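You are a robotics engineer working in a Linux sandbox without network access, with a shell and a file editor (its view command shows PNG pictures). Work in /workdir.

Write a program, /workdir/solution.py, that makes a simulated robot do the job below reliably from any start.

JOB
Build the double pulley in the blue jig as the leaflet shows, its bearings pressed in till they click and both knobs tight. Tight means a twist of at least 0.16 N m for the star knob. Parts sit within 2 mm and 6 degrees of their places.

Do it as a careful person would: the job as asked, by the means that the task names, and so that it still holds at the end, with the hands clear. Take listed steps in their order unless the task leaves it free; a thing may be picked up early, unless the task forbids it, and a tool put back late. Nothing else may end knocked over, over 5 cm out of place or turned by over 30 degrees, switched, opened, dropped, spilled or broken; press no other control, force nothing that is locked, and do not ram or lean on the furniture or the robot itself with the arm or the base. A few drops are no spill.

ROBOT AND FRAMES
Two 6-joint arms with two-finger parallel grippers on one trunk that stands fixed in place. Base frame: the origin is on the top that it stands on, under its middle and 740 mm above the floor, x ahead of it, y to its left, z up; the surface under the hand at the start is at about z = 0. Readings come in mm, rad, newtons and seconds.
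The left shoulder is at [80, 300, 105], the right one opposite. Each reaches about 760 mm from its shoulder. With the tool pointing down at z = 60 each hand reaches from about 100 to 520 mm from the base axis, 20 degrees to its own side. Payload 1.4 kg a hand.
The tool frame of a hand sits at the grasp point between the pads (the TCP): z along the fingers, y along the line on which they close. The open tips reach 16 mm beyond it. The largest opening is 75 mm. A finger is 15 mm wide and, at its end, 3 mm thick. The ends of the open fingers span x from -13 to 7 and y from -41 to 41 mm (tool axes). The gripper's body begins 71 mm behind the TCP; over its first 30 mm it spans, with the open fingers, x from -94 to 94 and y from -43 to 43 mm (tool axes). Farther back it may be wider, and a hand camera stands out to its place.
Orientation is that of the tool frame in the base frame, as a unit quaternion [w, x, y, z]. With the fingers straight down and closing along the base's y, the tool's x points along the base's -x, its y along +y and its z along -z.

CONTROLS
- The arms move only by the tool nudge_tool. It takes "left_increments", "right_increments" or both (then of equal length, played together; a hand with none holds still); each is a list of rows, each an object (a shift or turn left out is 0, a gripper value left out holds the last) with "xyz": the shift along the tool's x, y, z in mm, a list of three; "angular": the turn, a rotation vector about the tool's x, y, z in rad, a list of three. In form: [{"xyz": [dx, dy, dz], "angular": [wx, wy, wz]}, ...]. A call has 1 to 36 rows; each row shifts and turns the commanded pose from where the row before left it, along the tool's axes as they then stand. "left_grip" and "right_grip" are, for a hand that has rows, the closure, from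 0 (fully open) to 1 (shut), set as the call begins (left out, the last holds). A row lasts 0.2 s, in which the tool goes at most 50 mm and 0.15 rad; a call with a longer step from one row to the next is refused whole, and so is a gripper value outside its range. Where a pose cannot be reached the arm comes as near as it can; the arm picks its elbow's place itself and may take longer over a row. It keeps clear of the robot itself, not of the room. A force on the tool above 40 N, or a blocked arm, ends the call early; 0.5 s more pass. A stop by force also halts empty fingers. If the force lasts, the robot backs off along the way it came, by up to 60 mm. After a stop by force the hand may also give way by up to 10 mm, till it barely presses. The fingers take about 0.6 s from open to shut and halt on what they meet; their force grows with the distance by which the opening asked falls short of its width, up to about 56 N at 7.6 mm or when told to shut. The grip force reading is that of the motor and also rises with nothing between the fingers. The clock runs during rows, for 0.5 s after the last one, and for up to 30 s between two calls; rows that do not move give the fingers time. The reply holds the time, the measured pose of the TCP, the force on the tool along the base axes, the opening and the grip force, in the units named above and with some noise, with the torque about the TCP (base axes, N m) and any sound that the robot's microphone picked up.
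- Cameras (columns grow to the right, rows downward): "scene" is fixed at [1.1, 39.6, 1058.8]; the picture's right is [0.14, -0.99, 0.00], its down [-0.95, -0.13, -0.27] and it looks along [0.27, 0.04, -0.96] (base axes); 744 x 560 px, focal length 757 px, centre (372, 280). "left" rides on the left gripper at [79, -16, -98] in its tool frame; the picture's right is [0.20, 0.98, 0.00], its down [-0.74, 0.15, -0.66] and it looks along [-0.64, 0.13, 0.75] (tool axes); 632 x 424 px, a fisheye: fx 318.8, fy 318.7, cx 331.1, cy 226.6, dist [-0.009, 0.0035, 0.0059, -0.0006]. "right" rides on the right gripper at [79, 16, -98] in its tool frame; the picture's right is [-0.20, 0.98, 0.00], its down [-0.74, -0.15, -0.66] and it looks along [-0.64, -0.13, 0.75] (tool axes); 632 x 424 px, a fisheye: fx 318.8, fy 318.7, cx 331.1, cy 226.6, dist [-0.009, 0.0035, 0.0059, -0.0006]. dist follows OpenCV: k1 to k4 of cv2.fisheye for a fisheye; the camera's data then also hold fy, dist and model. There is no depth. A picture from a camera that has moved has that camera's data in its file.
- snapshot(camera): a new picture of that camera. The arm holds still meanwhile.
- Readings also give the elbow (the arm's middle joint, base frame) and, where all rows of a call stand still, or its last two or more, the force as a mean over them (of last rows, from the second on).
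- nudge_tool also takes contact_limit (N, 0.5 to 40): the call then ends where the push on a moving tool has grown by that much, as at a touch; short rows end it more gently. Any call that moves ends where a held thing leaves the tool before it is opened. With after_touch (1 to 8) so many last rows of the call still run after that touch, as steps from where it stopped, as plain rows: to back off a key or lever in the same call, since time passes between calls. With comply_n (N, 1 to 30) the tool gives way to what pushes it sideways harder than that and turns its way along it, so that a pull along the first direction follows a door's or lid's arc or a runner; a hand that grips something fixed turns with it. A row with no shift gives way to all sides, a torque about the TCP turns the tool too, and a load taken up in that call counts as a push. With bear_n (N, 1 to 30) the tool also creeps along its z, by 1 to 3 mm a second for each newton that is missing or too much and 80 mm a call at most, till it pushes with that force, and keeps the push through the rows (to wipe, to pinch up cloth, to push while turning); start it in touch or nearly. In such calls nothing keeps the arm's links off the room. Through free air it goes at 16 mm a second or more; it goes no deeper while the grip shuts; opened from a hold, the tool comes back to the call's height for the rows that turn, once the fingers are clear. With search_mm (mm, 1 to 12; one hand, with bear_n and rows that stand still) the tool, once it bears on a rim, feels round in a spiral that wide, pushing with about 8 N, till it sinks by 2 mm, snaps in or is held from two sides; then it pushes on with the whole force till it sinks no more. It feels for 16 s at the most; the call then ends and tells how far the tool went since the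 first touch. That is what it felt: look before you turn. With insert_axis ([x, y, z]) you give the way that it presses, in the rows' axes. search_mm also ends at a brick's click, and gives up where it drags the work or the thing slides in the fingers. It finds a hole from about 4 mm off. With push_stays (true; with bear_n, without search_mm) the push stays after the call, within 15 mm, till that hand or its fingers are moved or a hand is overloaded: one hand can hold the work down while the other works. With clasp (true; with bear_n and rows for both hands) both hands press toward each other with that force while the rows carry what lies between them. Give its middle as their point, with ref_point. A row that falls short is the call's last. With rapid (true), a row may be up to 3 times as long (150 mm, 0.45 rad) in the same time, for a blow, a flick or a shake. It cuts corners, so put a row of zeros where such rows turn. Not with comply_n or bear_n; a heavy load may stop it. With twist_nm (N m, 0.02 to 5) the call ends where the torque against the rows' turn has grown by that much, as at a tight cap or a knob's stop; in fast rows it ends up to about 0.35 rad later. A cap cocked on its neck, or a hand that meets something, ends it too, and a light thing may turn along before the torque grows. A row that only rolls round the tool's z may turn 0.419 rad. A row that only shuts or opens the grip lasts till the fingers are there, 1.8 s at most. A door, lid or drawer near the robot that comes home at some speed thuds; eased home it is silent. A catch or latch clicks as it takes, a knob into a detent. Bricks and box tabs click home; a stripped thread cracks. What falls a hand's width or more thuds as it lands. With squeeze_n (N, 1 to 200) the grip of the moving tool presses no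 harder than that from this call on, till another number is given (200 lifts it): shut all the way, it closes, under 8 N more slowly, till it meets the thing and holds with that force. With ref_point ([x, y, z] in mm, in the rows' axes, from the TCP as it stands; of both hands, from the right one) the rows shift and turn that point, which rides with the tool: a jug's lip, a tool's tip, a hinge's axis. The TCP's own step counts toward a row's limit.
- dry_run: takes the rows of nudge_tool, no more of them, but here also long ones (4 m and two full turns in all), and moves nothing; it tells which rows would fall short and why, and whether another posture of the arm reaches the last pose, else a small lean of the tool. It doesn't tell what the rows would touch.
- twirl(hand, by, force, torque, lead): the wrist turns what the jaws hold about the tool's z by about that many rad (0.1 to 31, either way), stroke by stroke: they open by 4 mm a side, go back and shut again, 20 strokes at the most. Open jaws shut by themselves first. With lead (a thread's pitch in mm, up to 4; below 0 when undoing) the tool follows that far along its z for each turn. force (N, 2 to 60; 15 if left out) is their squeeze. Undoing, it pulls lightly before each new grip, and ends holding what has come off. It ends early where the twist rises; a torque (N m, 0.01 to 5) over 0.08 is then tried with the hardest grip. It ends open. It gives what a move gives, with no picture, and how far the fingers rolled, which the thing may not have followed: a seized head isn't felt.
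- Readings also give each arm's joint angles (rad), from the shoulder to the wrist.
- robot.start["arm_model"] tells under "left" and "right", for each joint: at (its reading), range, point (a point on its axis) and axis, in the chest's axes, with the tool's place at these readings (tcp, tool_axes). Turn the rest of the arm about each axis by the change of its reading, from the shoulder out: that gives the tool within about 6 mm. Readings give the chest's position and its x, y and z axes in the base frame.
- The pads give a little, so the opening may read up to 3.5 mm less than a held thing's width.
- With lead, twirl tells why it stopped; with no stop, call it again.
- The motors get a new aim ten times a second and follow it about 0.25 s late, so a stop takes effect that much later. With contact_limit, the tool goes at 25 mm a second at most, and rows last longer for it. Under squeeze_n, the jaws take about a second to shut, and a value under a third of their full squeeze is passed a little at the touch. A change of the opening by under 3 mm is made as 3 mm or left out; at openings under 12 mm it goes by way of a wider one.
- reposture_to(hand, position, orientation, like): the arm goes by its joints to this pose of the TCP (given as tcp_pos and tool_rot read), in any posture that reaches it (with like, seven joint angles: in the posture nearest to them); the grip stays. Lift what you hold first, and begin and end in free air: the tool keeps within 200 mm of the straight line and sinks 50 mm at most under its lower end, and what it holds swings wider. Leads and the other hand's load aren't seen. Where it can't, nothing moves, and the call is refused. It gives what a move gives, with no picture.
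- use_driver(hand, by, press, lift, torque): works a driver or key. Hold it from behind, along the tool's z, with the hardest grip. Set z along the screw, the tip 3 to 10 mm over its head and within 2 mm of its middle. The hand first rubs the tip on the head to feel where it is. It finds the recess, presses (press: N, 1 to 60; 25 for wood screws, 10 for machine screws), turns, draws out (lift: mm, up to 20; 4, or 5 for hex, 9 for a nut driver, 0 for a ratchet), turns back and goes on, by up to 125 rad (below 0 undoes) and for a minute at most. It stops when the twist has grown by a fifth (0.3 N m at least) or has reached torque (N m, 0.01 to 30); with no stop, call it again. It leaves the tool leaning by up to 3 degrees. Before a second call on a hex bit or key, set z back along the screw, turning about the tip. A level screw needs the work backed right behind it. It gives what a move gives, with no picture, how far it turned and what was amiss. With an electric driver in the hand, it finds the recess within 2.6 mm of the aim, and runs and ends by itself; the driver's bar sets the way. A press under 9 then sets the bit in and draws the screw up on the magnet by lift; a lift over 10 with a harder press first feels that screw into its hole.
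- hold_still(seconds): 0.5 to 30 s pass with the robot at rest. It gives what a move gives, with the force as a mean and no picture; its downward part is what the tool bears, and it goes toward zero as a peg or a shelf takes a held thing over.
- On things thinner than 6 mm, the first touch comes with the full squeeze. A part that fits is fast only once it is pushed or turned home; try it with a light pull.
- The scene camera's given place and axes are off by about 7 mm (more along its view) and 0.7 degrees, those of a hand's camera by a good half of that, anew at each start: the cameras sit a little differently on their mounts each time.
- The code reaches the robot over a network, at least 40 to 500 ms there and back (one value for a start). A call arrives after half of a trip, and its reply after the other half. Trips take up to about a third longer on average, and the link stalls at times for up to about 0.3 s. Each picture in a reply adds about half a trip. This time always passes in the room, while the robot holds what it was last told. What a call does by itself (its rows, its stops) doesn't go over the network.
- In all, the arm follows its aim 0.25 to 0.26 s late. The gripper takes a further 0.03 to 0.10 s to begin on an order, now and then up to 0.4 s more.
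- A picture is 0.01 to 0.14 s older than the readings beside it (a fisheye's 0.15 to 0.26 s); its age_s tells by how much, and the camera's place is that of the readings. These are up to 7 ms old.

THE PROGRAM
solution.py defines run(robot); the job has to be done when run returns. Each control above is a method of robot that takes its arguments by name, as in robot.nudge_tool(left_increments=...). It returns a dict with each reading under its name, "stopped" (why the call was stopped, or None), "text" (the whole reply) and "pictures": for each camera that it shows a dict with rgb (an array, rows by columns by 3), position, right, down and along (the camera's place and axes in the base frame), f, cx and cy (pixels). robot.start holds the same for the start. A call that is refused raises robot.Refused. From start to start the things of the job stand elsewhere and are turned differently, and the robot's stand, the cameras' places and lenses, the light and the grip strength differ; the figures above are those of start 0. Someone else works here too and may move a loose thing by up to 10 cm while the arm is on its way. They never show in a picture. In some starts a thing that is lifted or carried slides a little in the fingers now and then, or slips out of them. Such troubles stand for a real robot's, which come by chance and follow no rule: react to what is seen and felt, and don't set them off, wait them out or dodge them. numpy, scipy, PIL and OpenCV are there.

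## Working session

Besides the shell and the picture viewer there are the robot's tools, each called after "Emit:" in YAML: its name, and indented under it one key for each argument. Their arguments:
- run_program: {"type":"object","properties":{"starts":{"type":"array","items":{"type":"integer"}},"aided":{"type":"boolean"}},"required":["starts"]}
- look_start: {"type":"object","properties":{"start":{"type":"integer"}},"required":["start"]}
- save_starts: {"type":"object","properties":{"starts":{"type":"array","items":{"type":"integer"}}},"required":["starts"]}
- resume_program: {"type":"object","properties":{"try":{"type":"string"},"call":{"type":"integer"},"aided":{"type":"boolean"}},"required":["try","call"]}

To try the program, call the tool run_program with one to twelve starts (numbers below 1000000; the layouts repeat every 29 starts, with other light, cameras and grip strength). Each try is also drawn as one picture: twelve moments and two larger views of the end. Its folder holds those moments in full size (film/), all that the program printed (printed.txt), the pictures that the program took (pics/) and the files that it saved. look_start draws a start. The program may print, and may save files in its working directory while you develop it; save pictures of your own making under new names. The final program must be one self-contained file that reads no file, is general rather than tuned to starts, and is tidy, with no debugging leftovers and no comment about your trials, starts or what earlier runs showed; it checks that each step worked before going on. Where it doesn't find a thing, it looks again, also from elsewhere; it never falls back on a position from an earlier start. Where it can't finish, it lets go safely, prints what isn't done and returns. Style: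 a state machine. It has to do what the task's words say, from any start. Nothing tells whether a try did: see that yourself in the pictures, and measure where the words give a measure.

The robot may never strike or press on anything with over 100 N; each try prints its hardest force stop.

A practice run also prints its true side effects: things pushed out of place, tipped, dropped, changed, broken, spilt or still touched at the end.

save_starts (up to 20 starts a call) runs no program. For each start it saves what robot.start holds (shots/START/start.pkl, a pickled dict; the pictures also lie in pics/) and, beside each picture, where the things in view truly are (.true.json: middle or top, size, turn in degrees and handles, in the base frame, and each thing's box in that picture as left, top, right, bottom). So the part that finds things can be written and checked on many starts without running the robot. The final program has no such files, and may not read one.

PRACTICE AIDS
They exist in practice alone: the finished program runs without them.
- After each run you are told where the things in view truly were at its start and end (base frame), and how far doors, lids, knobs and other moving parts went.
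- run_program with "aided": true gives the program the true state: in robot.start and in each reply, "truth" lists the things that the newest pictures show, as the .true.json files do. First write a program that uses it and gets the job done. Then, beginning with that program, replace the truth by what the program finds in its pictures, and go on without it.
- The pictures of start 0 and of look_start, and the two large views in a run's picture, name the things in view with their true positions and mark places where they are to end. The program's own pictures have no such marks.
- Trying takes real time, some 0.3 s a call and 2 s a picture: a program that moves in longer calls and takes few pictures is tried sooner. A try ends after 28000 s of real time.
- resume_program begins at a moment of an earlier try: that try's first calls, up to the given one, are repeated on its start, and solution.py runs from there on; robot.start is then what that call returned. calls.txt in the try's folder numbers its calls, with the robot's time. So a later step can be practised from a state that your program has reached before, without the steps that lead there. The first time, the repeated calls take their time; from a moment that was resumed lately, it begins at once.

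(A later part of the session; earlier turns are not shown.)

```bash
cd /workdir && ls && ls src tmp | head -100 && wc -l src/* && cat tmp/m6.py tmp/m11.py tmp/m12.py
```

```text
build.py
dev
final.py
pics
runs
shots
solution.py
src
start0
tmp
src:
00_head.py
10_geometry.py
20_picture.py
25_fingers.py
27_plan.py
30_jig.py
35_parts.py
40_model.py
45_arm.py
50_room.py
60_survey.py
70_plan.py
75_hands.py
77_knob.py
80_job.py
90_run.py

tmp:
a.png
al.py
b.png
b1.py
b2.py
b3.py
ba1.py
ba2.py
c1.py
collect.py
det.pkl
det.py
det2.py
e1.py
e2.py
e3.py
e4.py
e5.py
e6.py
e7.py
f1.py
feas.py
fine.py
fine2.py
fing.py
ft.py
hull.py
ih.py
k.py
lf.py
lying.pkl
m.py
m1.py
m10.py
m11.py
m12.py
m2.py
m3.py
m4.py
m5.py
m6.py
m7.py
m8.py
m9.py
n.sh
near.py
poses.pkl
s5.py
s6.npy
s6.py
s7.npy
s7.py
s8.py
sc.py
seen.pkl
self.py
self2.py
self3.py
self4.py
show.py
src_019
src_023
src_028
src_old
t.py
t1.py
t10.py
t11.py
t12.py
t13.py
t14.py
t15.py
t16.py
t2.py
t3.py
t4.py
t5.py
t6.py
t7.py
t8.py
t9.py
     7 src/00_head.py
   192 src/10_geometry.py
   273 src/20_picture.py
    41 src/25_fingers.py
    60 src/27_plan.py
    58 src/30_jig.py
   418 src/35_parts.py
    64 src/40_model.py
   194 src/45_arm.py
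   254 src/50_room.py
   229 src/60_survey.py
   203 src/70_plan.py
   225 src/75_hands.py
   115 src/77_knob.py
   271 src/80_job.py
     4 src/90_run.py
  2608 total
def print(*a,**k):
    import builtins
    builtins.print(*([" ".join(map(str,a))[:90]] if not k else a),**k)
def run(robot):
    global REC
    watchdog(5400);robot=REC=Recorder(robot,int(RESUME[1]) if RESUME else 0)
    try:
        job=restore(f'/workdir/runs/{RESUME[0]}/ck_{RESUME[1]}.pkl') if RESUME else Job(robot)
        job.MOST_SETBACKS=job.setbacks+10
        job.run(job.choose if RESUME else None)
    except BaseException: print(_tb.format_exc()[-300:],flush=True)
    robot.save()
def run(robot):
    global REC
    watchdog(2400);robot=REC=Recorder(robot,int(RESUME[1]) if RESUME else 0)
    try:
        job=restore(f'/workdir/runs/{RESUME[0]}/ck_{RESUME[1]}.pkl')
        job.__dict__.setdefault('drags',0)
        job.MOST_SETBACKS=job.setbacks+4;job.MOST_ATTEMPTS=job.attempts+15
        left=[int(RESUME[2])];old=Job.seated
        def seated(self):
            s=old(self);left[0]-=1
            return s if left[0] else None
        Job.seated=seated
        job.run(getattr(job,RESUME[3]) if RESUME[3:] else job.choose)
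    except BaseException: print(_tb.format_exc()[-600:],flush=True)
    robot.save()
def print(*a,**k):
    import builtins
    builtins.print(*([" ".join(map(str,a))[:70]] if not k else a),**k)
_fly=Workplace.fly
COUNT=[]
def fly(self,arm,target,opening=None):
    _fly(self,arm,target,opening)
    if arm.load is None: return
    n=len(self.room.built);seed=int(abs(self.room.jig[0,3])*10)
    if arm.load is not None and arm.load.kind in KINDS and n not in COUNT and self.room.in_jig(target[:3,3],20) and n in np.random.default_rng(seed).permutation(16)[:5]:
        kind=arm.load.kind;COUNT.append(n)
        rng=np.random.default_rng(seed+n)
        amount=.1 if kind is PLATE else .4
        for _ in range(30):
            G=shifted(arm.hand,np.r_[rng.normal(0,22,2),0])@small_pose(np.r_[0,0,0,rng.uniform(-1,1,3)*[amount/2,amount,.4]])
            if arm.room(G)>.05 and body_gap(arm.side,arm.model.joints(G),75)>20 and apply(G,self.points(arm))[:,2].min()>70 and self.crowding(arm,G,self.room.heights(),75)<.5: arm.glide([arm.model.joints(G)]);break
        note('INJECT',kind.name,apply(arm.hand,TIP_POINT))
        arm.set_jaws(75);arm.set_jaws(0);arm.send([],None,True,1)
Workplace.fly=fly
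def run(robot):
    global REC
    watchdog(7000);robot=REC=Recorder(robot,int(RESUME[1]) if RESUME else 0)
    try:
        job=restore(f'/workdir/runs/{RESUME[0]}/ck_{RESUME[1]}.pkl') if RESUME else Job(robot)
        if RESUME: COUNT.append(len(job.room.built))
        job.MOST_SETBACKS=job.setbacks+12;job.MOST_ATTEMPTS=25
        job.run(job.choose if RESUME else None)
    except BaseException: print(_tb.format_exc()[-300:],flush=True)
    robot.save()
```

```bash
cd /workdir && cat src/80_job.py src/90_run.py
```

```text
# ----------------------------------------------------------------------------
# The job, as a state machine: each state does its step and returns the next.
# ----------------------------------------------------------------------------

class Job:
    MOST_SETBACKS = 25
    MOST_ATTEMPTS = 50
    MOST_PRESSES = MOST_DRAGS = 4
    MOST_STROKES = 70
    SEATED_WITHIN = 3.0
    EMPTY_BELOW = 4.5

    def __init__(self, robot):
        self.robot, self.hands = robot, Hands(robot)
        self.room = self.hands.room
        self.steps, self.filled = leaflet_steps(), []
        self.move = self.fitter = self.winder = self.seen = None
        self.after_setback = self.survey
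        self.on_axle = self.hidden = False
        self.lost_at = np.array([300.0, 0.0, 0.0])
        self.presses = []
        self.setbacks = self.attempts = self.looks = self.drags = self.strokes = self.clicks_before = 0

    def run(self, state=None):
        state = state or self.survey
        while state is not None:
            try:
                note('>>', state.__name__)
                state = state()
            except (Setback, ValueError, self.robot.Refused) as trouble:
                print('Setback:', trouble)
                note('SETBACK', trouble, _tb.format_exc() if isinstance(trouble, ValueError) else '')
                self.setbacks += 1
                state = self.recover if self.setbacks <= self.MOST_SETBACKS else self.give_up

    def clicks(self):
        return sum(arm.clicks for arm in self.hands.arms)

    def open_seats(self):
        """The seats of the leaflet's first step that isn't done."""
        steps = ([seat for seat in seats if seat not in self.filled] for seats in self.steps)
        return next(filter(None, steps), [])

    def survey(self):
        self.hands.survey()
        self.after_setback = self.choose
        for _ in range(10):
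            missing = [kind for kind in KINDS if len(self.room.loose(kind)) < 2]
            if missing:
                self.hands.search(missing)
        return self.choose

    def choose(self):
        """Settles on the next seat, and on the part, the hand and the grip for it."""
        seats = self.open_seats()
        self.after_setback, self.on_axle, self.presses = self.choose, False, []
        self.attempts += 1
        if not seats:
            return self.finish
        if self.attempts > self.MOST_ATTEMPTS:
            return self.give_up
        checkpoint(self, 'choose')
        if len(self.room.loose(seats[0].kind)) < self.room.wanted[seats[0].kind] and self.looks < 3:
            return self.search
        self.move = move = self.hands.best_move(seats)
        if move is None:
            return self.search
        note('DO', move.seat.name, move.arm.side, move.cost, move.relay, move.thing.pose[:2, 3], move.thing.kind.tilt, 'pitch', np.arccos(-move.grip[2, 2]))
        return self.approach

    def search(self):
        """Looks for a part that is missing; one that stays so may have fallen over."""
        kind = self.open_seats()[0].kind
        self.looks += 1
        if self.looks > 4:
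            self.room.fallen[kind] = self.lost_at, min(Room.SCATTER + 30 * (self.looks - 4), 700)
        self.hands.search([kind])
        return self.choose

    def lose(self, place, fallen=None):
        """A part isn't where it was: it has to be looked for round there."""
        self.looks, self.lost_at = 0, place
        self.room.unsearch(place)
        if fallen:
            self.room.fallen[fallen.part] = place, Room.SCATTER

    def approach(self):
        """Goes over the part and looks whether it and its neighbours are still there."""
        hands, arm, thing, grip = self.hands, self.move.arm, self.move.thing, self.move.grip
        kind, was, planned = thing.kind, thing.pose, hands.pick_costs(arm, thing, grip)
        hands.failed_grips.append((arm.side, thing.pose @ grip))
        hands.go_over(arm, hands.above(arm, thing.pose @ grip), thing.kind.gape)
        picture = arm.look()
        if hands.look_at(picture, thing, (12, 6, 3, 2), 0.5, thing.kind.least_share):
            thing.quality = 1.0 if kind in KINDS else thing.quality
            hands.failed_grips.pop()
        else:
            self.room.things.remove(thing)
            self.lose(thing.pose[:3, 3])
        self.room.drop_ghosts(picture)
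        self.room.add_parts(picture, thing.pose[:3, 3], 140)
        if thing not in self.room.things or thing.kind is not kind or turn_between(thing.pose, was) > 1 or hands.pick_costs(arm, thing, grip) > planned + 1.2:
            return self.choose
        return self.drag if self.drags < self.MOST_DRAGS and hands.hemmed_in(self.move) else self.grip

    def drag(self):
        self.drags += 1
        self.hands.drag(self.move.thing)
        return self.inspect if self.hidden else self.choose

    def grip(self):
        hands, arm, thing, grip = self.hands, self.move.arm, self.move.thing, self.move.grip
        hands.failed_grips.append((arm.side, thing.pose @ grip))
        hands.come_down(arm, shifted(thing.pose @ grip, 20 * UP))
        if not hands.look_at(arm.look(), thing, (6, 3, 2), 3.0, 0.4):
            raise Setback('the %s does not show under the hand' % thing.kind.name)
        hands.take(arm, thing, grip)
        hands.failed_grips.pop()
        self.clicks_before = self.clicks()
        if self.move.relay or self.hidden:
            return self.relay
        return self.tip_upright if thing.kind.tilt else self.start_thread if thing.kind is KNOB else self.put_on

    def relay(self):
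        self.hands.set_down(self.move.arm, self.move.seat)
        return self.inspect if self.hidden else self.after_setback

    def tip_upright(self):
        """Turns the hand with a part that had fallen over, and lets it go so that it lands on a better side."""
        arm = self.move.arm
        self.hands.bring_down(arm, self.hands.tipping_pose(arm))
        self.lose(apply(arm.hand, TIP_POINT), arm.load.kind)
        self.hands.let_go(arm)
        return self.choose

    def put_on(self):
        self.fitter = Fitter(self.hands, self.move.arm, self.move.seat)
        self.after_setback = self.inspect
        if not self.fitter.get_past(self.move.seat.catches[0]):
            raise Setback('the %s does not go on' % self.move.seat.name)
        self.on_axle, self.after_setback = True, self.check
        return self.lower

    def lower(self):
        self.fitter.lower()
        self.hands.let_go(self.move.arm)
        return self.check

    def check(self):
        """Looks whether the part lies in its seat; where that isn't plain, the fingertips feel for it."""
        seat = self.move.seat
        self.seen = self.hands.see_on_axle(self.move.arm, seat)
        if self.seen is None:
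            return self.press if self.on_axle and seat.kind.press_opening else self.look_again
        if seat.kind is KNOB:
            return self.take_hold
        plain = seat.kind is BOLT or (self.on_axle and seat.kind is not BEARING)
        return self.seated if plain and self.seen[2, 3] < self.SEATED_WITHIN else self.press

    def look_again(self):
        """Looks at the seat from another side; if it stays empty, the part is lost."""
        if len(self.presses) >= 2:
            return self.inspect
        self.move.arm, _ = self.hands.face_seat(self.move.seat, FULL_OPENING, self.presses)
        return self.check

    def press(self):
        """Presses a bearing till it clicks, or nudges another part down."""
        seat = self.move.seat
        if len(self.presses) >= self.MOST_PRESSES:
            return self.give_up
        force = (30 if seat.kind is BEARING else 9) + 2 * len(self.presses)
        self.move.arm, felt = self.hands.press(seat, force, self.presses)
        note('felt', felt)
        if felt < -self.EMPTY_BELOW:
            return self.inspect
        self.on_axle = True
        if seat.kind is BEARING and self.clicks() == self.clicks_before:
            return self.press
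        return self.seated if felt < self.SEATED_WITHIN else self.check

    def start_thread(self):
        self.winder = Winder(self.hands, self.move.arm, self.move.seat)
        self.winder.set_on()
        self.on_axle, self.after_setback = True, self.check
        self.winder.catch_thread()
        return self.wind

    def take_hold(self):
        """Brings the hand back to a knob that is on its bolt but not yet tight."""
        self.presses = []
        self.winder.take_hold(self.seen)
        if self.winder.to_go > 6.5:
            self.winder.catch_thread()
        return self.wind

    def wind(self):
        self.strokes += 1
        if self.strokes > self.MOST_STROKES:
            return self.give_up
        self.winder.go_back()
        self.winder.check_progress()
        return self.tighten if self.winder.wind() else self.wind

    def tighten(self):
        if not self.winder.tighten():
            return self.wind
        self.hands.let_go(self.winder.arm)
        seen = self.hands.see_on_axle(self.winder.arm, self.move.seat)
        if seen is not None and seen[2, 3] > self.SEATED_WITHIN + 1:
            raise Setback('the %s is stiff before it is down' % self.move.seat.name)
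        return self.seated

    def seated(self):
        seat = self.move.seat
        self.room.build(seat.kind, self.room.jig @ seat.pose(seat.level))
        self.filled.append(seat)
        self.attempts = self.looks = self.drags = self.strokes = 0
        return self.inspect if seat.kind is KNOB else self.choose

    def inspect(self):
        """After a jolt, looks whether the top part on each axle is still there; one that isn't is to be put back."""
        self.after_setback, self.hidden = self.inspect, False
        tops = {axle: seat for seat in self.filled for axle in seat.axles}
        missing = [seat for seat in dict.fromkeys(tops.values()) if seat.kind is not KNOB and not self.hands.finds_seated(seat)]
        places = [(self.room.jig @ seat.pose(seat.level))[:3, 3] for seat in missing]
        self.hidden = any(self.room.covered(place) for place in places)
        if self.hidden or not missing:
            return self.choose
        for seat, place in zip(missing, places):
            self.filled.remove(seat)
            self.room.unbuild(seat.kind, place)
            self.lose(place, seat.kind)
        return self.inspect

    def recover(self):
        """Gets the hands clear after a setback. A part on its axle is let go; any other is kept and laid down."""
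        for arm in self.hands.arms:
            if arm.load is not None and not arm.holds():
                place = apply(arm.hand, TIP_POINT)
                note('DROP', arm.load.kind.name, place, truths(arm.load.kind.name))
                self.lose(place, arm.load.kind)
                if self.room.in_jig(place, 10) and arm.load.kind.part is not KNOB:
                    self.after_setback = self.check
                elif self.room.in_jig(place, 90) and not self.on_axle:
                    self.after_setback = self.inspect
            if arm.holds() and not self.on_axle:
                self.hands.rise(arm)
            elif arm.load is not None or arm.side not in self.hands.parked:
                self.hands.let_go(arm)
        return self.relay if any(arm.holds() for arm in self.hands.arms) else self.after_setback

    def give_up(self):
        """Lays down what the hands hold, draws them back, and tells what isn't done."""
        for arm in self.hands.arms:
            for step in (self.lay_down, self.hands.let_go, self.hands.park):
                try:
                    step(arm)
                except (Setback, ValueError, self.robot.Refused) as trouble:
                    print('Setback:', trouble)
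        print('Not done:', ', '.join(seat.name for seats in self.steps for seat in seats if seat not in self.filled))

    def lay_down(self, arm):
        if arm.holds() and not self.on_axle:
            self.hands.set_down(arm, self.move.seat)

    def finish(self):
        self.after_setback = self.finish
        for arm in self.hands.arms:
            self.hands.park(arm)
        print('Done.')


def run(robot):
    Job(robot).run()
```

```bash
cd /workdir && cat src/75_hands.py src/77_knob.py
```

```text
# ----------------------------------------------------------------------------
# Taking parts up, putting them on, and pressing.
# ----------------------------------------------------------------------------

class Hands(Planner):
    def come_down(self, arm, target):
        """From above to a pose a little over the work."""
        lifts = np.linspace(max(arm.hand[2, 3] - target[2, 3], 0), 0, 5)[1:]
        arm.glide(arm.model.joints(self.passable(arm, shifted(target, lifts[:, None] * UP))))

    def look_at(self, picture, thing, reaches, level_spread, least_share):
        """Sets a loose part's pose by a picture; False if it isn't there."""
        fit = thing.kind.settle(picture, thing.pose, reaches, level_spread)
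        tag(fit=fit.local, kind=thing.kind.name, cam=picture.pose)
        note('look_at', thing.kind.name, fit.share, fit.pose[:3, 3] - thing.pose[:3, 3])
        if fit.share >= least_share:
            thing.pose = fit.pose
        return fit.share >= least_share

    def look_in_hand(self, arm, picture, spread):
        """Sets the held part's pose by a picture. It is expected within spread, but may have slid along the pads."""
        kind, hand = arm.load.kind, arm.hand
        part = hand @ arm.load.pose
        axes = np.stack([np.cross(hand[:3, 1], part[:3, 2]), hand[:3, 1], part[:3, 2]], 1)
        pivot = pose(apply(part, kind.touch_level * UP), Rotation.from_matrix(axes).as_matrix())
        fit = kind.fit(picture, part, spread, (10, 5, 2, 2), pivot)
        slid = kind.fit(picture, part, np.maximum(spread, (5, 0, 5, 0, 0.25, 0.15)), (14, 8, 4, 2, 2), pivot)
        note('in hand', fit.share, fit.merit, fit.x[:3], np.degrees(fit.x[3:]), '|', slid.merit, slid.x[:3], np.degrees(slid.x[3:]), arm.opening, truths(kind.name, near=apply(hand, TIP_POINT)))
        if slid.merit > max(1.25 * fit.merit + 0.08, 0.45):
            note('SLID')
            fit = slid
        tag(fit=fit.local, kind=kind.name, hand=hand, cam=picture.pose, opening=arm.opening)
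        if fit.share > 0.3:
            arm.load.pose = inverse(hand) @ fit.pose

    def see_jig(self, picture):
        """The jig's pose as a picture from close by has it; once on, the upper plate counts as a part of it."""
        jig, cover = self.room.jig, Outline()
        for plate in [thing.pose for thing in self.room.built if thing.kind is PLATE][1:]:
            cover.include(PLATE.outline(apply(inverse(plate), picture.pose[:3, 3])), inverse(jig) @ plate)
        fit = fit_jig(picture, jig, 2.0, 0.006, (8, 4), False, cover)
        tag(jig=fit.local)
        note('jig', fit.sides, fit.good.sum(), fit.x[:3], np.degrees(fit.x[3:]))
        return fit.pose

    def take(self, arm, thing, grip):
        """Grips a part that the open hand hovers over and has just looked at."""
        kind, target = thing.kind, thing.pose @ grip
        arm.move(shifted(target, 16 * UP), 1.5)
        feel = kind.tip_level + 4.5 if kind not in KINDS and kind.tip_level <= 1 else 0.0
        if not arm.sink(shifted(target, -feel * UP), 3.2 if feel else 5.5):
            arm.move(target, 1.6, 1.0, tries=2)
        elif arm.miss(target)[2] < 4 + feel:
            arm.ease()
        else:
            raise Setback('the fingers met something over the ' + kind.name)
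        note('grasp off', arm.miss(target), truths(kind.name, near=thing.pose[:3, 3]))
        arm.set_jaws(0)
        note('gripped', arm.opening)
        if not -3.5 < arm.opening - kind.width < 2.0:
            trouble = 'the grip on the %s is %.0f mm wide' % (kind.name, arm.opening)
            arm.set_jaws(kind.gape)
            thing.belief = min(thing.belief, 0.8)
            raise Setback(trouble)
        self.room.lift(thing)
        arm.load, thing.pose = thing, pose((inverse(arm.hand) @ thing.pose)[:3, 3] * [1, 0, 1], (inverse(arm.hand) @ thing.pose)[:3, :3])
        if kind.tilt:
            thing.pose[:3, :3] = grip[:3, :3].T
        else:
            thing.kind = kind.part
            self.look_in_hand(arm, arm.look(), (2.5, 0.5, 1.0, 0.01, 0.01, 0.1) if kind in KINDS else (2.5, 0.5, 2.5, 0.05, 0.1, 0.1))

    def drag(self, thing):
        """Slides a part over the table, clear of its neighbours, with the fingertips pressing on it."""
        arm, hand, shift = self.way_out(thing)
        self.go_over(arm, self.above(arm, hand), self.DRAG_OPENING)
        self.come_down(arm, shifted(hand, 14 * UP))
        arm.move(shifted(hand, 12 * UP))
        if arm.sink(shifted(hand, -(hand[2, 3] - TIP + 3) * UP)):
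            for _ in range(int(norm(shift) / 5)):
                arm.push(shifted(arm.aimed, 5 * shift / norm(shift) + np.clip(arm.lag() - 3.5, -3, 3) * UP))
                note('drag', arm.miss(hand), arm.lag(), arm.force, truths(thing.kind.name, near=thing.pose[:3, 3]))
                if arm.stopped or norm(arm.miss(arm.aimed)[:2]) > 15:
                    break
            thing.pose, thing.quality = shifted(thing.pose, arm.miss(hand) * [1, 1, 0] - thing.pose[2, 3] * UP), 0.0
        self.let_go(arm)

    def let_go(self, arm):
        """Opens the fingers a little and draws the hand back up."""
        arm.load = None
        arm.ease()
        arm.set_jaws(min(arm.opening + 12, FULL_OPENING))
        self.rise(arm)

    def bring_over(self, arm, seat, turn):
        """Carries the held part to just over its seat and looks; returns the jig's pose as seen from there."""
        over = self.room.jig @ seat.pose(seat.catches[0] + 8) @ turned(turn) @ inverse(arm.load.pose)
        self.go_over(arm, self.above(arm, shifted(over, 5 * UP), max(seat.kind.tip_level, 0)))
        self.come_down(arm, over)
        picture = arm.look()
        self.look_in_hand(arm, picture, (0.5, 0.3, 1.5, 0.005, 0.02, 0.02))
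        return self.see_jig(picture)

    def bring_down(self, arm, hand):
        """Carries the held part to a pose of the hand in which it meets the table."""
        lowest = apply(hand, self.points(arm))[:, 2].min()
        self.go_over(arm, self.above(arm, hand, max(apply(hand, TIP_POINT)[2] - lowest, 0)))
        self.come_down(arm, shifted(hand, 12 * UP))
        arm.sink(shifted(hand, -6 * UP))

    def set_down(self, arm, seat):
        """Lays the held part on the table, where it can be taken in a better grip."""
        spot = self.free_spot(arm, seat)
        self.bring_down(arm, spot @ inverse(arm.load.pose))
        self.room.lay(arm.load, spot)
        self.let_go(arm)

    def see_on_axle(self, arm, seat):
        """The part's pose from its seat, if the hand's camera shows it on its axle; else None, and what lies about is noted."""
        picture, kind = arm.look(), seat.kind
        part = self.see_jig(picture) @ seat.pose(seat.level)
        turns = np.arange(3) * kind.period / 3 if kind is KNOB else [0.0]
        fit = max((kind.fit(picture, shifted(part, lift * UP) @ turned(turn), (0.6, 0.6, 5, 0, 0, 0.5 if kind is KNOB else 0.05), (6, 3, 2))
                   for turn in turns for lift in (0, 7)), key=lambda fit: fit.merit)
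        tag(fit=fit.local, kind=kind.name, cam=picture.pose)
        note('SEATED?', seat.name, fit.share, fit.pose[:3, 3] - part[:3, 3], truths(kind.name, near=part[:3, 3]))
        if fit.share > 0.3:
            return inverse(part) @ fit.pose
        self.room.add_parts(picture, self.room.jig[:3, 3], 140)

    def finds_seated(self, seat):
        """Looks from up to three sides whether a part is in its seat."""
        sides = []
        return any(self.see_on_axle(self.face_seat(seat, FULL_OPENING, sides)[0], seat) is not None for _ in range(3))

    def face_seat(self, seat, opening, avoid):
        """Brings a hand over a seat, upright; its turn is unlike those to avoid, and is added to them.

        Returns the arm, and the hand's pose in the jig's frame with the fingertips on the seated part."""
        hands = self.room.jig @ seat.pose(seat.level + seat.kind.press_level + TIP) @ pose(rot=tool_rot(YAWS))
        heights = self.room.heights(open_axles=seat.axles)
        costs = np.array([self.strain(arm, hands, 35, heights, opening) + 0.05 * turn_between(hands, arm.hand)
                          + 0.3 * (arm.side in self.parked) + norm(hands[0, :2, 3] - shoulder(arm.side)[:2]) / 200
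                          for arm in self.arms]) + sum(np.cos(YAWS - yaw) ** 2 for yaw in avoid)
        index, choice = np.unravel_index(costs.argmin(), costs.shape)
        avoid.append(YAWS[choice])
        self.go_over(self.arms[index], self.above(self.arms[index], hands[choice]), opening)
        return self.arms[index], inverse(self.room.jig) @ hands[choice]

    def press(self, seat, force, avoid):
        """Presses a part down with the fingertips at both sides of its bolt, up to a force or a click.

        Returns the arm that did it, and how far above its seat the part was felt."""
        arm, local = self.face_seat(seat, seat.kind.press_opening, avoid)
        clear = (BOLT_TOP + 5 - seat.level - seat.kind.press_level) * UP
        self.come_down(arm, shifted(self.room.jig @ local, clear + 2 * UP))
        hand = self.see_jig(arm.look()) @ local
        arm.move(shifted(hand, clear), 1.0)
        if not arm.sink(shifted(hand, 9 * UP), 6.0):
            arm.move(shifted(hand, 8 * UP), 0.9, tries=3)
        unloaded, clicks = arm.force[2], arm.clicks
        for _ in range(18):
            arm.push(shifted(hand, (arm.aimed[2, 3] - hand[2, 3] - 3.5) * UP))
            note('press', arm.miss(hand), arm.lag(), arm.force - [0, 0, unloaded])
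            if arm.stopped or arm.clicks > clicks or (arm.force[2] - unloaded > force and arm.lag() > 2.4):
                break
        felt = arm.miss(hand)[2] + 0.1 * arm.lag()
        arm.ease(3.0)
        self.rise(arm)
        return arm, felt


class Fitter:
    """A hand that slides the part it holds down into its seat."""

    TRIALS = ((0, 0), (1.7, 0), (-1.7, 0), (0, 1.7), (0, -1.7), (2, 2), (-2, -2), (2, -2), (-2, 2), (3.4, 0), (-3.4, 0),
              (0, 3.4), (0, -3.4))

    def __init__(self, hands, arm, seat):
        """Brings the part over its seat, with the turn that suits the hand best."""
        self.hands, self.arm, self.seat = hands, arm, seat
        grips = turned(seat.turns) @ inverse(arm.load.pose)
        costs = hands.seat_strain(arm, seat, grips) + 0.05 * turn_between(hands.room.jig @ seat.pose(0) @ grips, arm.hand)
        if not np.isfinite(costs.min()):
            raise Setback('the %s hand does not reach the seat in this grip' % arm.side)
        turn = seat.turns[costs.argmin()]
        self.axle = hands.bring_over(arm, seat, turn) @ seat.pose(0) @ turned(turn)
        self.offset = np.zeros(3)

    def hand_at(self, level):
        return shifted(self.axle @ pose(level * UP) @ inverse(self.arm.load.pose), self.offset)

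    def level(self):
        return self.arm.miss(self.hand_at(0))[2]

    def get_past(self, catch):
        """Lowers the part past a level at which it can catch, trying round about; False if it won't go."""
        arm, middle = self.arm, self.offset
        if self.level() > catch + 12 and arm.sink(self.hand_at(catch + 5), 6.0):
            return False
        for trial in self.TRIALS:
            self.offset = middle + arm.hand[:3, :2] @ trial * [1, 1, 0]
            arm.push(self.hand_at(catch + 3.5))
            arm.move(self.hand_at(catch + 3.5), 0.8, 1.5, tries=5)
            aligned = arm.miss(self.hand_at(catch + 3.5))  # dev
            align_note(arm, self.seat, self.axle @ inverse(self.seat.pose(0)), catch + 3.5, aligned + self.offset)
            arm.sink(self.hand_at(catch - 8.5))
            note('peck', trial, aligned, self.level() - catch, arm.lag(), truths(self.seat.kind.name, near=apply(arm.hand, TIP_POINT)))
            if self.level() < catch - 4.2:
                return True
            arm.push(self.hand_at(catch + 4.5))
            self.hands.look_in_hand(arm, arm.look(), (0.5, 0.3, 1.0, 0.005, 0.05, 0.02))
        self.offset = middle
        return False

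    def lower(self):
        """Lowers the part along its bolt as far as it will go."""
        seat = self.seat
        if all(self.get_past(catch) for catch in seat.catches[1:]):
            stop = WHEEL_TOP - BEARING.tip_level if seat.kind is BEARING else seat.level
            if self.level() < stop + 8 or not self.arm.sink(self.hand_at(stop + 4), 6.0):
                self.arm.sink(self.hand_at(stop - 1))
            note('down', self.level() - stop, self.arm.lag(), self.arm.force)


# ----------------------------------------------------------------------------
# Screwing a knob on.
# ----------------------------------------------------------------------------

class Winder:
    """A hand that turns a knob on its bolt. Turns count clockwise from where the wrist's roll ends."""

    THREAD_PITCH = 1.5
    TIGHT_TWIST = 0.4
    REGRIP_OPENING = 52.0

    def __init__(self, hands, arm, seat):
        """Brings the held knob over its bolt."""
        self.hands, self.arm, self.seat = hands, arm, seat
        joints = arm.model.joints(hands.room.jig @ seat.pose(BOLT_TOP) @ turned(YAWS) @ inverse(arm.load.pose))
        self.first = YAWS[np.where(joint_room(joints) > 0.06, joints[:, 5], -np.inf).argmax()]
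        self.axle = hands.bring_over(arm, seat, self.first) @ seat.pose(0) @ turned(self.first)
        self.grip = inverse(arm.load.pose)
        turns = np.arange(0, STROKE + 0.01, YAWS[1])
        able = np.cumprod(arm.room(self.hand_at(BOLT_TOP + 0 * turns, turns)) > 0.03).sum()
        self.stroke = np.floor((able - 0.5) * YAWS[1] / KNOB.period) * KNOB.period
        if self.stroke <= 0:
            raise Setback('the wrist cannot turn the ' + seat.name)
        self.level, self.turn, self.drag = BOLT_TOP, 0.0, []
        self.to_go = self.last_seen = BOLT_TOP - seat.level

    def hand_at(self, level, turn):
        return self.axle @ pose(np.asarray(level)[..., None] * UP, spin(2, -turn)) @ self.grip

    def swing(self, end, step, opening=None, **options):
        """Turns the hand about the axle; forward, it follows the thread."""
        arm, start = self.arm, self.turn
        turns = np.linspace(start, end, max(int(np.ceil(abs(end - start) / step)), 1) + 1)[1:]
        lead = self.THREAD_PITCH / (2 * np.pi) * (end > start)
        path = arm.model.joints(self.hand_at(self.level - lead * (turns - start), turns), (0, np.sign(start - end)))
        arm.send(path, opening, True, 0 if opening is None else 3, rapid=step > 0.12, **options)
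        if arm.stopped:
            end = wrap(-yaw_of(inverse(self.axle) @ arm.hand @ inverse(self.grip)) - self.stroke / 2) + self.stroke / 2
        self.turn, self.level, self.to_go = end, self.level - lead * (end - start), self.to_go - lead * (end - start)

    def set_on(self):
        """Sets the knob on the bolt's end."""
        arm = self.arm
        arm.move(self.hand_at(BOLT_TOP + 3.5, 0), 0.7, 1.5, tries=6)
        align_note(arm, self.seat, self.axle @ inverse(self.seat.pose(0)), BOLT_TOP + 3.5, arm.miss(self.hand_at(BOLT_TOP + 3.5, 0)))
        arm.sink(self.hand_at(BOLT_TOP - 9, 0))
        note('knob down', arm.miss(self.hand_at(BOLT_TOP, 0)), arm.force, arm.lag())
        self.level = BOLT_TOP + arm.miss(self.hand_at(BOLT_TOP, 0))[2]

    def catch_thread(self):
        """Turns the knob by a stroke under a light push."""
        arm = self.arm
        self.level -= 4
        self.swing(self.stroke, 0.16, twist_nm=0.3)
        self.level += arm.lag()
        arm.push(self.hand_at(self.level, self.turn))
        arm.load = None
        note('knob started', np.degrees([self.stroke, self.turn]), self.level, arm.force, truths(KNOB.name, near=apply(arm.hand, TIP_POINT)))

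    def take_hold(self, seen):
        """Comes back to the knob, which has been seen at this pose from its seat, and grips it."""
        arm, hands = self.arm, self.hands
        self.to_go = self.last_seen = np.clip(seen[2, 3], 0, BOLT_TOP - self.seat.level)
        self.level, self.turn = self.seat.level + self.to_go, (self.first - yaw_of(seen)) % KNOB.period
        hands.go_over(arm, hands.above(arm, self.hand_at(self.level + 20, self.turn), 10), self.REGRIP_OPENING)
        hands.come_down(arm, self.hand_at(self.level + 20, self.turn))
        self.axle = hands.see_jig(arm.look()) @ self.seat.pose(0) @ turned(self.first)
        arm.move(self.hand_at(self.level, self.turn), 1.0, 1.5)
        arm.set_jaws(0)

    def go_back(self):
        """Lets the knob go and turns back by whole lobes."""
        self.swing(self.turn - np.floor(self.turn / KNOB.period + 0.03) * KNOB.period, 0.38, self.REGRIP_OPENING)

    def check_progress(self):
        """Now and then, looks whether the knob has gone down by as much as it has been turned."""
        if self.to_go < -3:
            raise Setback('the %s does not get tight' % self.seat.name)
        if self.last_seen - self.to_go > 4:
            seen, self.last_seen = self.hands.see_on_axle(self.arm, self.seat), self.to_go
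            if seen is not None and seen[2, 3] > self.to_go + 3:
                raise Setback('the %s does not go down its thread' % self.seat.name)

    def wind(self):
        """Turns the knob by a stroke, slowly when near its seat; True if the twist rose."""
        arm, near = self.arm, self.to_go < 2.2
        self.swing(self.stroke, 0.11 if near else 0.24, 0.0, twist_nm=0.15 if near else 0.25)
        note('stroke', np.degrees(self.turn), self.to_go, arm.miss(self.hand_at(self.level, self.turn)), arm.torque, arm.force, arm.opening, bool(arm.stopped))
        if abs(arm.opening - KNOB.width) > 4:
            raise Setback('the %s is not between the fingers' % self.seat.name)
        if not arm.stopped and not near:
            self.drag.append(arm.torque[2])
        return bool(arm.stopped) or self.twist() > 0.15

    def twist(self):
        """The twist on the knob, beyond the drag of the joints."""
        return self.arm.torque[2] - np.median(self.drag or [0.1])

    def tighten(self):
        """Turns on in small steps; True once the knob is tight."""
        if self.turn > self.stroke - 0.4:
            self.arm.push(self.arm.hand)
            self.swing(self.turn - KNOB.period, 0.38, self.REGRIP_OPENING)
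            self.arm.set_jaws(0)
        for step in range(16):
            self.swing(self.turn + 0.045, 0.11)
            note('  more', np.degrees(self.turn), self.arm.torque, self.twist())
            if self.twist() > self.TIGHT_TWIST:
                self.arm.push(self.arm.hand)
                return True
            if self.turn > self.stroke or (step >= 4 and self.twist() < 0.1):
                break
        return False
```

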